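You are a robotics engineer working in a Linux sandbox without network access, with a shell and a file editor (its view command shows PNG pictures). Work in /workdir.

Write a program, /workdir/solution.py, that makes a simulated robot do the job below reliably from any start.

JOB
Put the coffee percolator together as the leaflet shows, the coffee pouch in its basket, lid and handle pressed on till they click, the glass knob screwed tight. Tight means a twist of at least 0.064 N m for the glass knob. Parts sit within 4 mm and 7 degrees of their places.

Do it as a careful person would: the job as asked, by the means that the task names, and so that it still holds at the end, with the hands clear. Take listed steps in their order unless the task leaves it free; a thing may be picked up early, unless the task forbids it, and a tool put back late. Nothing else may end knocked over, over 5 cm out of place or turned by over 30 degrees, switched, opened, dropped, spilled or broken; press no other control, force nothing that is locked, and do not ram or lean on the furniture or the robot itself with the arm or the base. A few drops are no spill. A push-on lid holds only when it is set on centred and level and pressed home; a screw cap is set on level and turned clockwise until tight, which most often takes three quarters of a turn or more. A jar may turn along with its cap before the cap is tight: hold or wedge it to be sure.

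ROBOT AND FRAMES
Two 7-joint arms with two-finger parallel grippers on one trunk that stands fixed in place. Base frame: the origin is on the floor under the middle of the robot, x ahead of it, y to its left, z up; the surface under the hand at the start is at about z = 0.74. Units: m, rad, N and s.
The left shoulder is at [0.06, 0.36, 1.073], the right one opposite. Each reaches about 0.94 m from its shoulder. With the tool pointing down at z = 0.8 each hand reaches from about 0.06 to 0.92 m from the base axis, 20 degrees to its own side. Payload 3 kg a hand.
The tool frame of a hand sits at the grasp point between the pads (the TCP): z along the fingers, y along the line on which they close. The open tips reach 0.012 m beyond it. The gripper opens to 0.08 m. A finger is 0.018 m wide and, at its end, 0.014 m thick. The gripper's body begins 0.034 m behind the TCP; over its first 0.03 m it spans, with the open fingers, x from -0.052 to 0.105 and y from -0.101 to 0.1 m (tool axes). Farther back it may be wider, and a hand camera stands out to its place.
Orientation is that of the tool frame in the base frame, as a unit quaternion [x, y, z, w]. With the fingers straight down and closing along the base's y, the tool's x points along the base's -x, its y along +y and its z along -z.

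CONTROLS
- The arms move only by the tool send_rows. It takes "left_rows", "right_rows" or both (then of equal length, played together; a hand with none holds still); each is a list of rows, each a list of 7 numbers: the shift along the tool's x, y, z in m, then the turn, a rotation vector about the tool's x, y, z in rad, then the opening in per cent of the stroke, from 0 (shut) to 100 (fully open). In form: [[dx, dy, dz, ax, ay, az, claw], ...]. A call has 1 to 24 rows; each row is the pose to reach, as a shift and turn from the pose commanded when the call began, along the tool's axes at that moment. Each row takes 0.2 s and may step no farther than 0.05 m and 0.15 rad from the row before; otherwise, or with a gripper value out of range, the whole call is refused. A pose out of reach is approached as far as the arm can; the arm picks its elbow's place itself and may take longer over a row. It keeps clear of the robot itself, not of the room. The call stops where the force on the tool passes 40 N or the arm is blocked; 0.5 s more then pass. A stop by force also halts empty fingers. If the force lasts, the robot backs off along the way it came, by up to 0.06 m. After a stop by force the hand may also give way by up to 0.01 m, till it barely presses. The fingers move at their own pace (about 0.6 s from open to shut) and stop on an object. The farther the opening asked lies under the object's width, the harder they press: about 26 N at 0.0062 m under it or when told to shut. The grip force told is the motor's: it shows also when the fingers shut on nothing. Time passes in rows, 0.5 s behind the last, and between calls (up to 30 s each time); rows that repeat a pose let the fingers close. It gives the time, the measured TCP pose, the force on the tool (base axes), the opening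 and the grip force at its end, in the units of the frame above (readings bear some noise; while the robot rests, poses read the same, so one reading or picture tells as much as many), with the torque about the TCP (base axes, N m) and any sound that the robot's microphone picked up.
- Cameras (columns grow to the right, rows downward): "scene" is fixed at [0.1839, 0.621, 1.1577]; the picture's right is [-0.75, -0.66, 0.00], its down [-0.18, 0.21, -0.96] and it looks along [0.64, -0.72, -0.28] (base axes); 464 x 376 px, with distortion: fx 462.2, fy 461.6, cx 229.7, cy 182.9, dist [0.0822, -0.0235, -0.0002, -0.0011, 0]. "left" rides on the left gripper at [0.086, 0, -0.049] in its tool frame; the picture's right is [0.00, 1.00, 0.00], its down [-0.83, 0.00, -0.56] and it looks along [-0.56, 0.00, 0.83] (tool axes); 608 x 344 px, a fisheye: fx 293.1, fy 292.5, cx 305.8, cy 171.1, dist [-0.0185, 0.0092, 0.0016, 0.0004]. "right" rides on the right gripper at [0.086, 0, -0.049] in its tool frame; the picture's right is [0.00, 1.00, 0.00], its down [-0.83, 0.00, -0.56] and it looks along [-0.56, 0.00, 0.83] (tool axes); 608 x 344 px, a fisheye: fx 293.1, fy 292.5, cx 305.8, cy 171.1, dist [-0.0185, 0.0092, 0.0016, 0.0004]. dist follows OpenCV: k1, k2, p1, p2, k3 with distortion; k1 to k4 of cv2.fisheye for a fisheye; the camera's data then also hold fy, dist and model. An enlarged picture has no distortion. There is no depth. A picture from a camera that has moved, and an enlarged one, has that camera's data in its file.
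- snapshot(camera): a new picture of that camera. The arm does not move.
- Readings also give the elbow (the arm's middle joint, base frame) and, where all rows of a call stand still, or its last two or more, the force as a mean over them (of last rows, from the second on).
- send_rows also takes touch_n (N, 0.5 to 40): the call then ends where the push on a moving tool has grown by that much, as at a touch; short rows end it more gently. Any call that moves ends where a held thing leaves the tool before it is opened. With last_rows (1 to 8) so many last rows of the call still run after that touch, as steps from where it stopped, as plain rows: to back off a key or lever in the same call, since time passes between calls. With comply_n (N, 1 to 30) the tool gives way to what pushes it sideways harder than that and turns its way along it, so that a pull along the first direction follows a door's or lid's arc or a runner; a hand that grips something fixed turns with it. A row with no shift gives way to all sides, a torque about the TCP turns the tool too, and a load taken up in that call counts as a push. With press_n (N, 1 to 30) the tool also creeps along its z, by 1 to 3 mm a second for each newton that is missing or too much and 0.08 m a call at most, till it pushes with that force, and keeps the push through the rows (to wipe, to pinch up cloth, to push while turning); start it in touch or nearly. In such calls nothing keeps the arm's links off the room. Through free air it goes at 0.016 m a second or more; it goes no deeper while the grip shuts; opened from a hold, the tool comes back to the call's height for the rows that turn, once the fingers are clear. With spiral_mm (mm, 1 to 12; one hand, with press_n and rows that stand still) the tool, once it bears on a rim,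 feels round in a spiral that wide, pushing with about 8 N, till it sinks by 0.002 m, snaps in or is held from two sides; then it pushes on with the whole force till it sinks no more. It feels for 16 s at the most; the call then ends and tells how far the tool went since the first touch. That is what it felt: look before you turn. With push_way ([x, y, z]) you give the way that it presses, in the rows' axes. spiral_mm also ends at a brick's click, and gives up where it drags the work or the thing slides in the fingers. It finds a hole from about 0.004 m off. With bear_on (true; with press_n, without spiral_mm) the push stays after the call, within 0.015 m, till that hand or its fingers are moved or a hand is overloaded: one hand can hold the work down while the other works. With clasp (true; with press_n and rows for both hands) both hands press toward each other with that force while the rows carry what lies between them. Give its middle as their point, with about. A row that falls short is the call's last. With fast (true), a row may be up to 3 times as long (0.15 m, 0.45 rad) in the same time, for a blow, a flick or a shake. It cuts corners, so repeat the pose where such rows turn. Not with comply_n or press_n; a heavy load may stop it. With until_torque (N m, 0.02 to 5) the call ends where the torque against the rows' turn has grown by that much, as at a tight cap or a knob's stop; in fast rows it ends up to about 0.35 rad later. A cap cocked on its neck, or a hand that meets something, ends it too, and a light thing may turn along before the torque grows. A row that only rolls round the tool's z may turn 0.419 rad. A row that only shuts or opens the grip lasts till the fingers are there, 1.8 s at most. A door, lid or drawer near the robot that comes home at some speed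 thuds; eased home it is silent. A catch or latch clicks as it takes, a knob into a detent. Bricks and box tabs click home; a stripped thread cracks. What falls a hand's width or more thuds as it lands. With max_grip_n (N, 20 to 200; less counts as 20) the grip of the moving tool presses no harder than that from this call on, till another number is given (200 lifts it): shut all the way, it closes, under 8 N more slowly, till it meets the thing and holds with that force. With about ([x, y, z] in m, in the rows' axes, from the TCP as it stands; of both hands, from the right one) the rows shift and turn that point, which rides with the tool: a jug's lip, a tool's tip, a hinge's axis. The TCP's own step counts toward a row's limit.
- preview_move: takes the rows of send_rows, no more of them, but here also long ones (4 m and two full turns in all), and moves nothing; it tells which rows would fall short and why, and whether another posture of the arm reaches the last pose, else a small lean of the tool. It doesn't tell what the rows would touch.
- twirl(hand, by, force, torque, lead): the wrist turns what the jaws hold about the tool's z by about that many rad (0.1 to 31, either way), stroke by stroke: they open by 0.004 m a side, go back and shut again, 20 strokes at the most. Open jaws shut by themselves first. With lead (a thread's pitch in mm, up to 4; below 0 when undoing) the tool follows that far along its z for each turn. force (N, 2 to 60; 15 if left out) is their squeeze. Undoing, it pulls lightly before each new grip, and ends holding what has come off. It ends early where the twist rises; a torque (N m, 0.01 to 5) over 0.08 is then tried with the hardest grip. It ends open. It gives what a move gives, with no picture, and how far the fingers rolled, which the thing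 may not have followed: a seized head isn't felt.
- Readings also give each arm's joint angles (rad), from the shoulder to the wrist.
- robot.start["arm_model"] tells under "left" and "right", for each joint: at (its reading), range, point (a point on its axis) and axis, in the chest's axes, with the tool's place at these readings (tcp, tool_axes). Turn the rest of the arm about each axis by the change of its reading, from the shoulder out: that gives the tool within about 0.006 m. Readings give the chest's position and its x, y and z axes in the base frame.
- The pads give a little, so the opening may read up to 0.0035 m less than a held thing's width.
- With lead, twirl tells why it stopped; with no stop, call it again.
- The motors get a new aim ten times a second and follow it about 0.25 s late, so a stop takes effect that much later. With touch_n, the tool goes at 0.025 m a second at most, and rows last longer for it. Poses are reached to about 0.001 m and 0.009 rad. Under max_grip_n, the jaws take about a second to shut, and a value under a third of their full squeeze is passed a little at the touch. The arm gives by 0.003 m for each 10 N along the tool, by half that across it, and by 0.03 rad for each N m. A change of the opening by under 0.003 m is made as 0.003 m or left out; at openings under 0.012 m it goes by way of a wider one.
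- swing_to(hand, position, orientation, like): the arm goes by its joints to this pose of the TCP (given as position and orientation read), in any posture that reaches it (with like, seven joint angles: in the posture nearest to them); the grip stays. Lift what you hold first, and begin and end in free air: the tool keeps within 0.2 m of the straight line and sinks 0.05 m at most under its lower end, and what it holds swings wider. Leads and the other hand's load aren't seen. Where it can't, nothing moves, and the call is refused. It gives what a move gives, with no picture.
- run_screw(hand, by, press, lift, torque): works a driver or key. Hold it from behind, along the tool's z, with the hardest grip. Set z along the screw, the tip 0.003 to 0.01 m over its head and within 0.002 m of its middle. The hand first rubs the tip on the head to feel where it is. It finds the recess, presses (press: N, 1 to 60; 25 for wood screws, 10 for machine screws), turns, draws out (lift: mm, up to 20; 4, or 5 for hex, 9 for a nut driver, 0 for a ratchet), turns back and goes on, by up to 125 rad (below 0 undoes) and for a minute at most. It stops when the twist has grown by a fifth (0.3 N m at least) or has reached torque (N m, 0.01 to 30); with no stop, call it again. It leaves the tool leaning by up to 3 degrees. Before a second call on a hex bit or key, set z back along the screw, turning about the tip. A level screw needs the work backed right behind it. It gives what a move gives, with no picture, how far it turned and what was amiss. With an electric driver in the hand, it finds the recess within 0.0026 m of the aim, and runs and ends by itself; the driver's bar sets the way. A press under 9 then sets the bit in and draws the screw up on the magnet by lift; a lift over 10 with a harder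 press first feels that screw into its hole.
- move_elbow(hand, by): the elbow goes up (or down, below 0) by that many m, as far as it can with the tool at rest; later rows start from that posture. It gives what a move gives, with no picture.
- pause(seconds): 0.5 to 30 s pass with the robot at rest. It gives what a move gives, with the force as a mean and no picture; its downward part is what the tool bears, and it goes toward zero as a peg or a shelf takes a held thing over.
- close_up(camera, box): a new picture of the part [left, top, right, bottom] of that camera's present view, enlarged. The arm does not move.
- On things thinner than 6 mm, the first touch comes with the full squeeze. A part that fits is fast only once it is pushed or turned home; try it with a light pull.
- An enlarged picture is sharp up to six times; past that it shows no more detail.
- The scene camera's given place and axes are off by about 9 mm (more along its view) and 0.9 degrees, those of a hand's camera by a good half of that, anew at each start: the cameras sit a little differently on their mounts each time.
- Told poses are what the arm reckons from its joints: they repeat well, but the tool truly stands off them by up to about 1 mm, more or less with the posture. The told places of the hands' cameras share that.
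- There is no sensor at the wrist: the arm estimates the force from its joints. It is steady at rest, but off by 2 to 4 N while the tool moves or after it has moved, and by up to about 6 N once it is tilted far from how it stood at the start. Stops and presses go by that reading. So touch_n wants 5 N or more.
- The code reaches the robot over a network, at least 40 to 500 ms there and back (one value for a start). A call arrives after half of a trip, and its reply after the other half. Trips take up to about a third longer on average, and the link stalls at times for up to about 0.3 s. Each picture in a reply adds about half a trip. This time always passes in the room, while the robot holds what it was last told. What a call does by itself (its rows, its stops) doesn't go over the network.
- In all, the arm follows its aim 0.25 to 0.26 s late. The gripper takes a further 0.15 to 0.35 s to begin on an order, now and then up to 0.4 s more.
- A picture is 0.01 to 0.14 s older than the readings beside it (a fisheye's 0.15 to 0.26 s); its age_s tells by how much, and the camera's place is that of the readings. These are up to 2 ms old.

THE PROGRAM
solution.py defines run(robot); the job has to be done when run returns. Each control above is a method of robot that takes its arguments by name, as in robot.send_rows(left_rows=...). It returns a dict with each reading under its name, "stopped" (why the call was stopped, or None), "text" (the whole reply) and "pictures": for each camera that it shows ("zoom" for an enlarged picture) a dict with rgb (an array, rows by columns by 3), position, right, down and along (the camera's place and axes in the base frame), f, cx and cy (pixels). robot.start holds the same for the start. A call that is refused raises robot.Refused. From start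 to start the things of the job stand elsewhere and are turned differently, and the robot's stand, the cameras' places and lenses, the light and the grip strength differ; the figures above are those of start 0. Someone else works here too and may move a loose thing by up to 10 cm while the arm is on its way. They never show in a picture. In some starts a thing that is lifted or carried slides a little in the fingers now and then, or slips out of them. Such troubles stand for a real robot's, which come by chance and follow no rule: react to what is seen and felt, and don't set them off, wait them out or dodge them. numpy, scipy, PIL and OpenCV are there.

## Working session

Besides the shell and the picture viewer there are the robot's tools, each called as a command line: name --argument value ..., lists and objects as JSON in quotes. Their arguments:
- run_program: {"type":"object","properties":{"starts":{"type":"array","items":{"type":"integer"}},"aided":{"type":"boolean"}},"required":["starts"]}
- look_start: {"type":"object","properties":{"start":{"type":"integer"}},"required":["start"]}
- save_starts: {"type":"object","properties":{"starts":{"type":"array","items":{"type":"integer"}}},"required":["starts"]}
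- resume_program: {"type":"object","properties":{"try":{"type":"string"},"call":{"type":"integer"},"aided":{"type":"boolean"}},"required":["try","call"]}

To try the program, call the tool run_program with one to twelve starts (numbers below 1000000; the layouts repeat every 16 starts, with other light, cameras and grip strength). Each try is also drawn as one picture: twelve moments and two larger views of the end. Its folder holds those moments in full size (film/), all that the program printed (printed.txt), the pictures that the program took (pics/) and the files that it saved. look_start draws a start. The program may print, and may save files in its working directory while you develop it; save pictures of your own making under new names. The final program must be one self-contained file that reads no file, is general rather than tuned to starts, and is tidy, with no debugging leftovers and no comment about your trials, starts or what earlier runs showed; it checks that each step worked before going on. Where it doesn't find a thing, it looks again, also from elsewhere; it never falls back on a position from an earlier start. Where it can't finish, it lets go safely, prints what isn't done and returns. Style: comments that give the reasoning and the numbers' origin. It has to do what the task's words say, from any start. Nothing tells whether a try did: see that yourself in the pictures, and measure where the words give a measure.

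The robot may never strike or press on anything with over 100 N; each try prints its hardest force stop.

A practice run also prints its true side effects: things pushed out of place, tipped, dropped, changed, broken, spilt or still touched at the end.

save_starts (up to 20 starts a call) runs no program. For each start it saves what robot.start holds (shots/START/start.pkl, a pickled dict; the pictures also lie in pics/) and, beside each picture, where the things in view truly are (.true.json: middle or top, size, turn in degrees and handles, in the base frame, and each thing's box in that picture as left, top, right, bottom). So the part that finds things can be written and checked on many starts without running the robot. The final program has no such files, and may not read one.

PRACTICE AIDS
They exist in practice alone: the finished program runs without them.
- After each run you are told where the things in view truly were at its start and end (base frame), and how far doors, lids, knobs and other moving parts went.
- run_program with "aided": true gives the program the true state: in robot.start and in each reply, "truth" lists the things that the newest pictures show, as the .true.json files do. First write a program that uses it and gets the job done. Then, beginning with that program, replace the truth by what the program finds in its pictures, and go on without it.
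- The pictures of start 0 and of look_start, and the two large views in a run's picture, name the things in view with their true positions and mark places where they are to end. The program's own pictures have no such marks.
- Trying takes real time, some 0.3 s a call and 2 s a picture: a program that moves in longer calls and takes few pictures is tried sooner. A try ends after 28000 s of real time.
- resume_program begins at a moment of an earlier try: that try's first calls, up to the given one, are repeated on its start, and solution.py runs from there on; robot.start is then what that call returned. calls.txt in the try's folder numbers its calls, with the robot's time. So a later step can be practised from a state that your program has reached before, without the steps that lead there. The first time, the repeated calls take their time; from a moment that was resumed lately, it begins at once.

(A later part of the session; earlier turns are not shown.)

View /tmp/a.png

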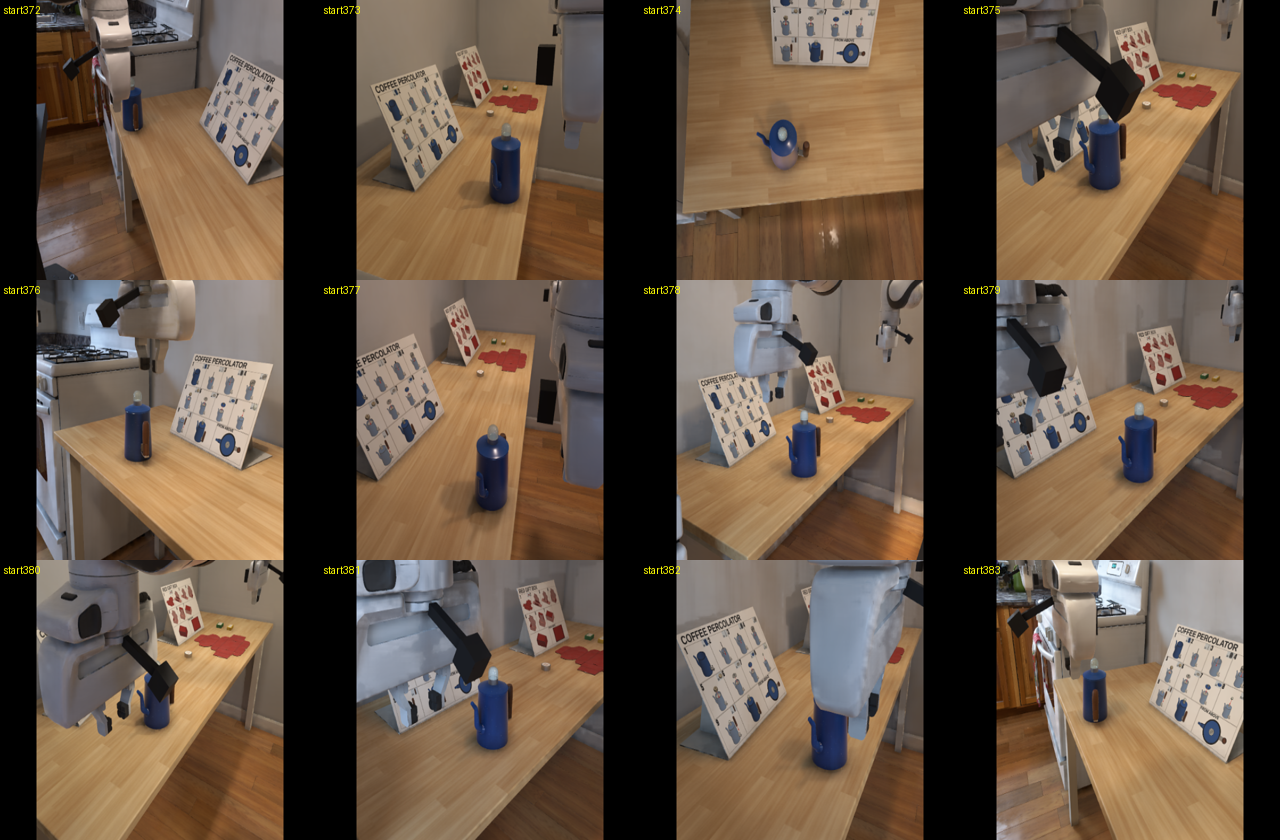

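View /workdir/runs/085_start383/film.png

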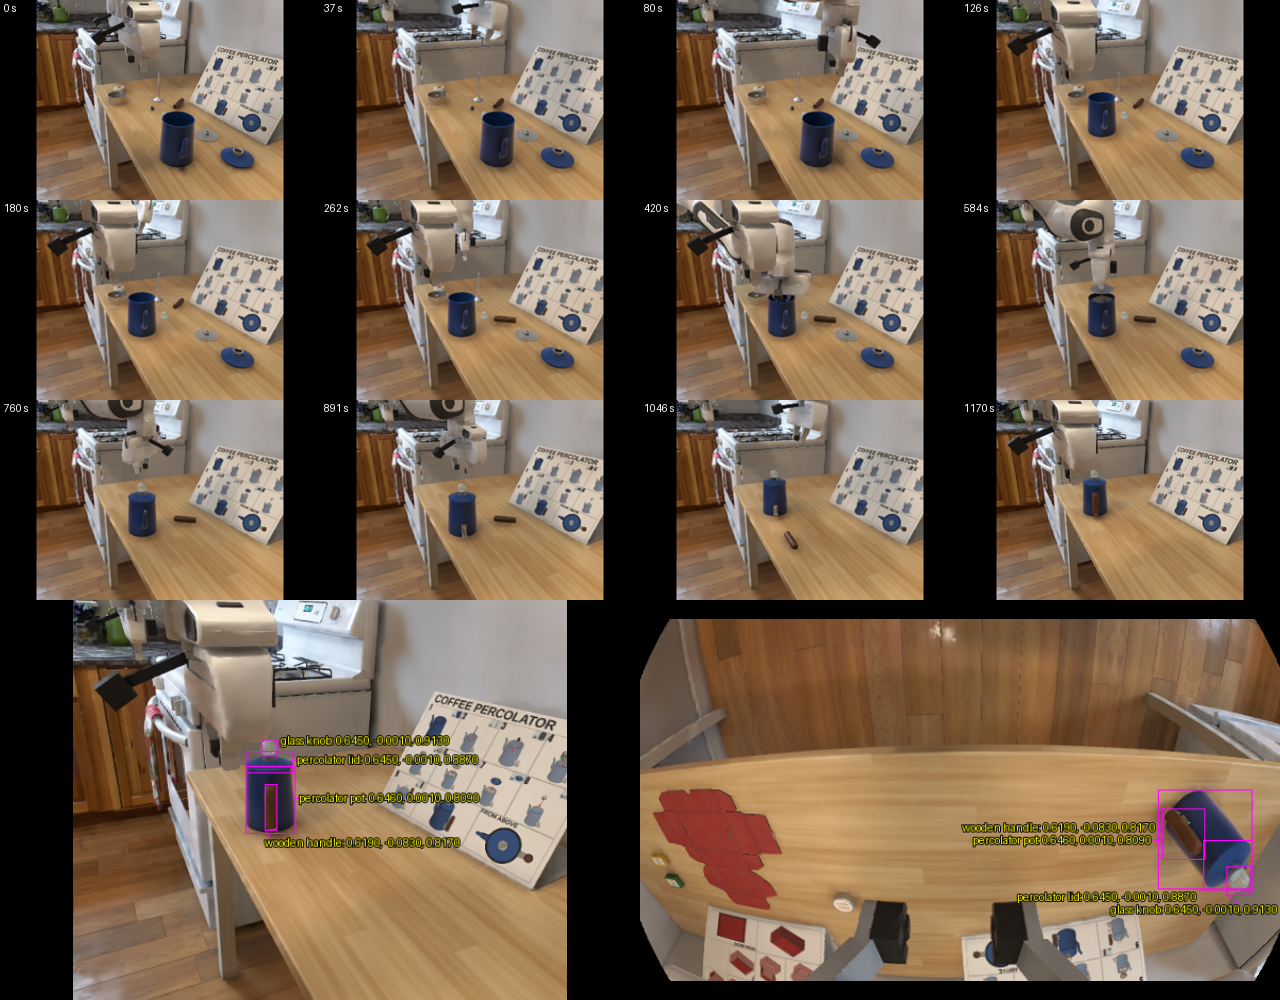

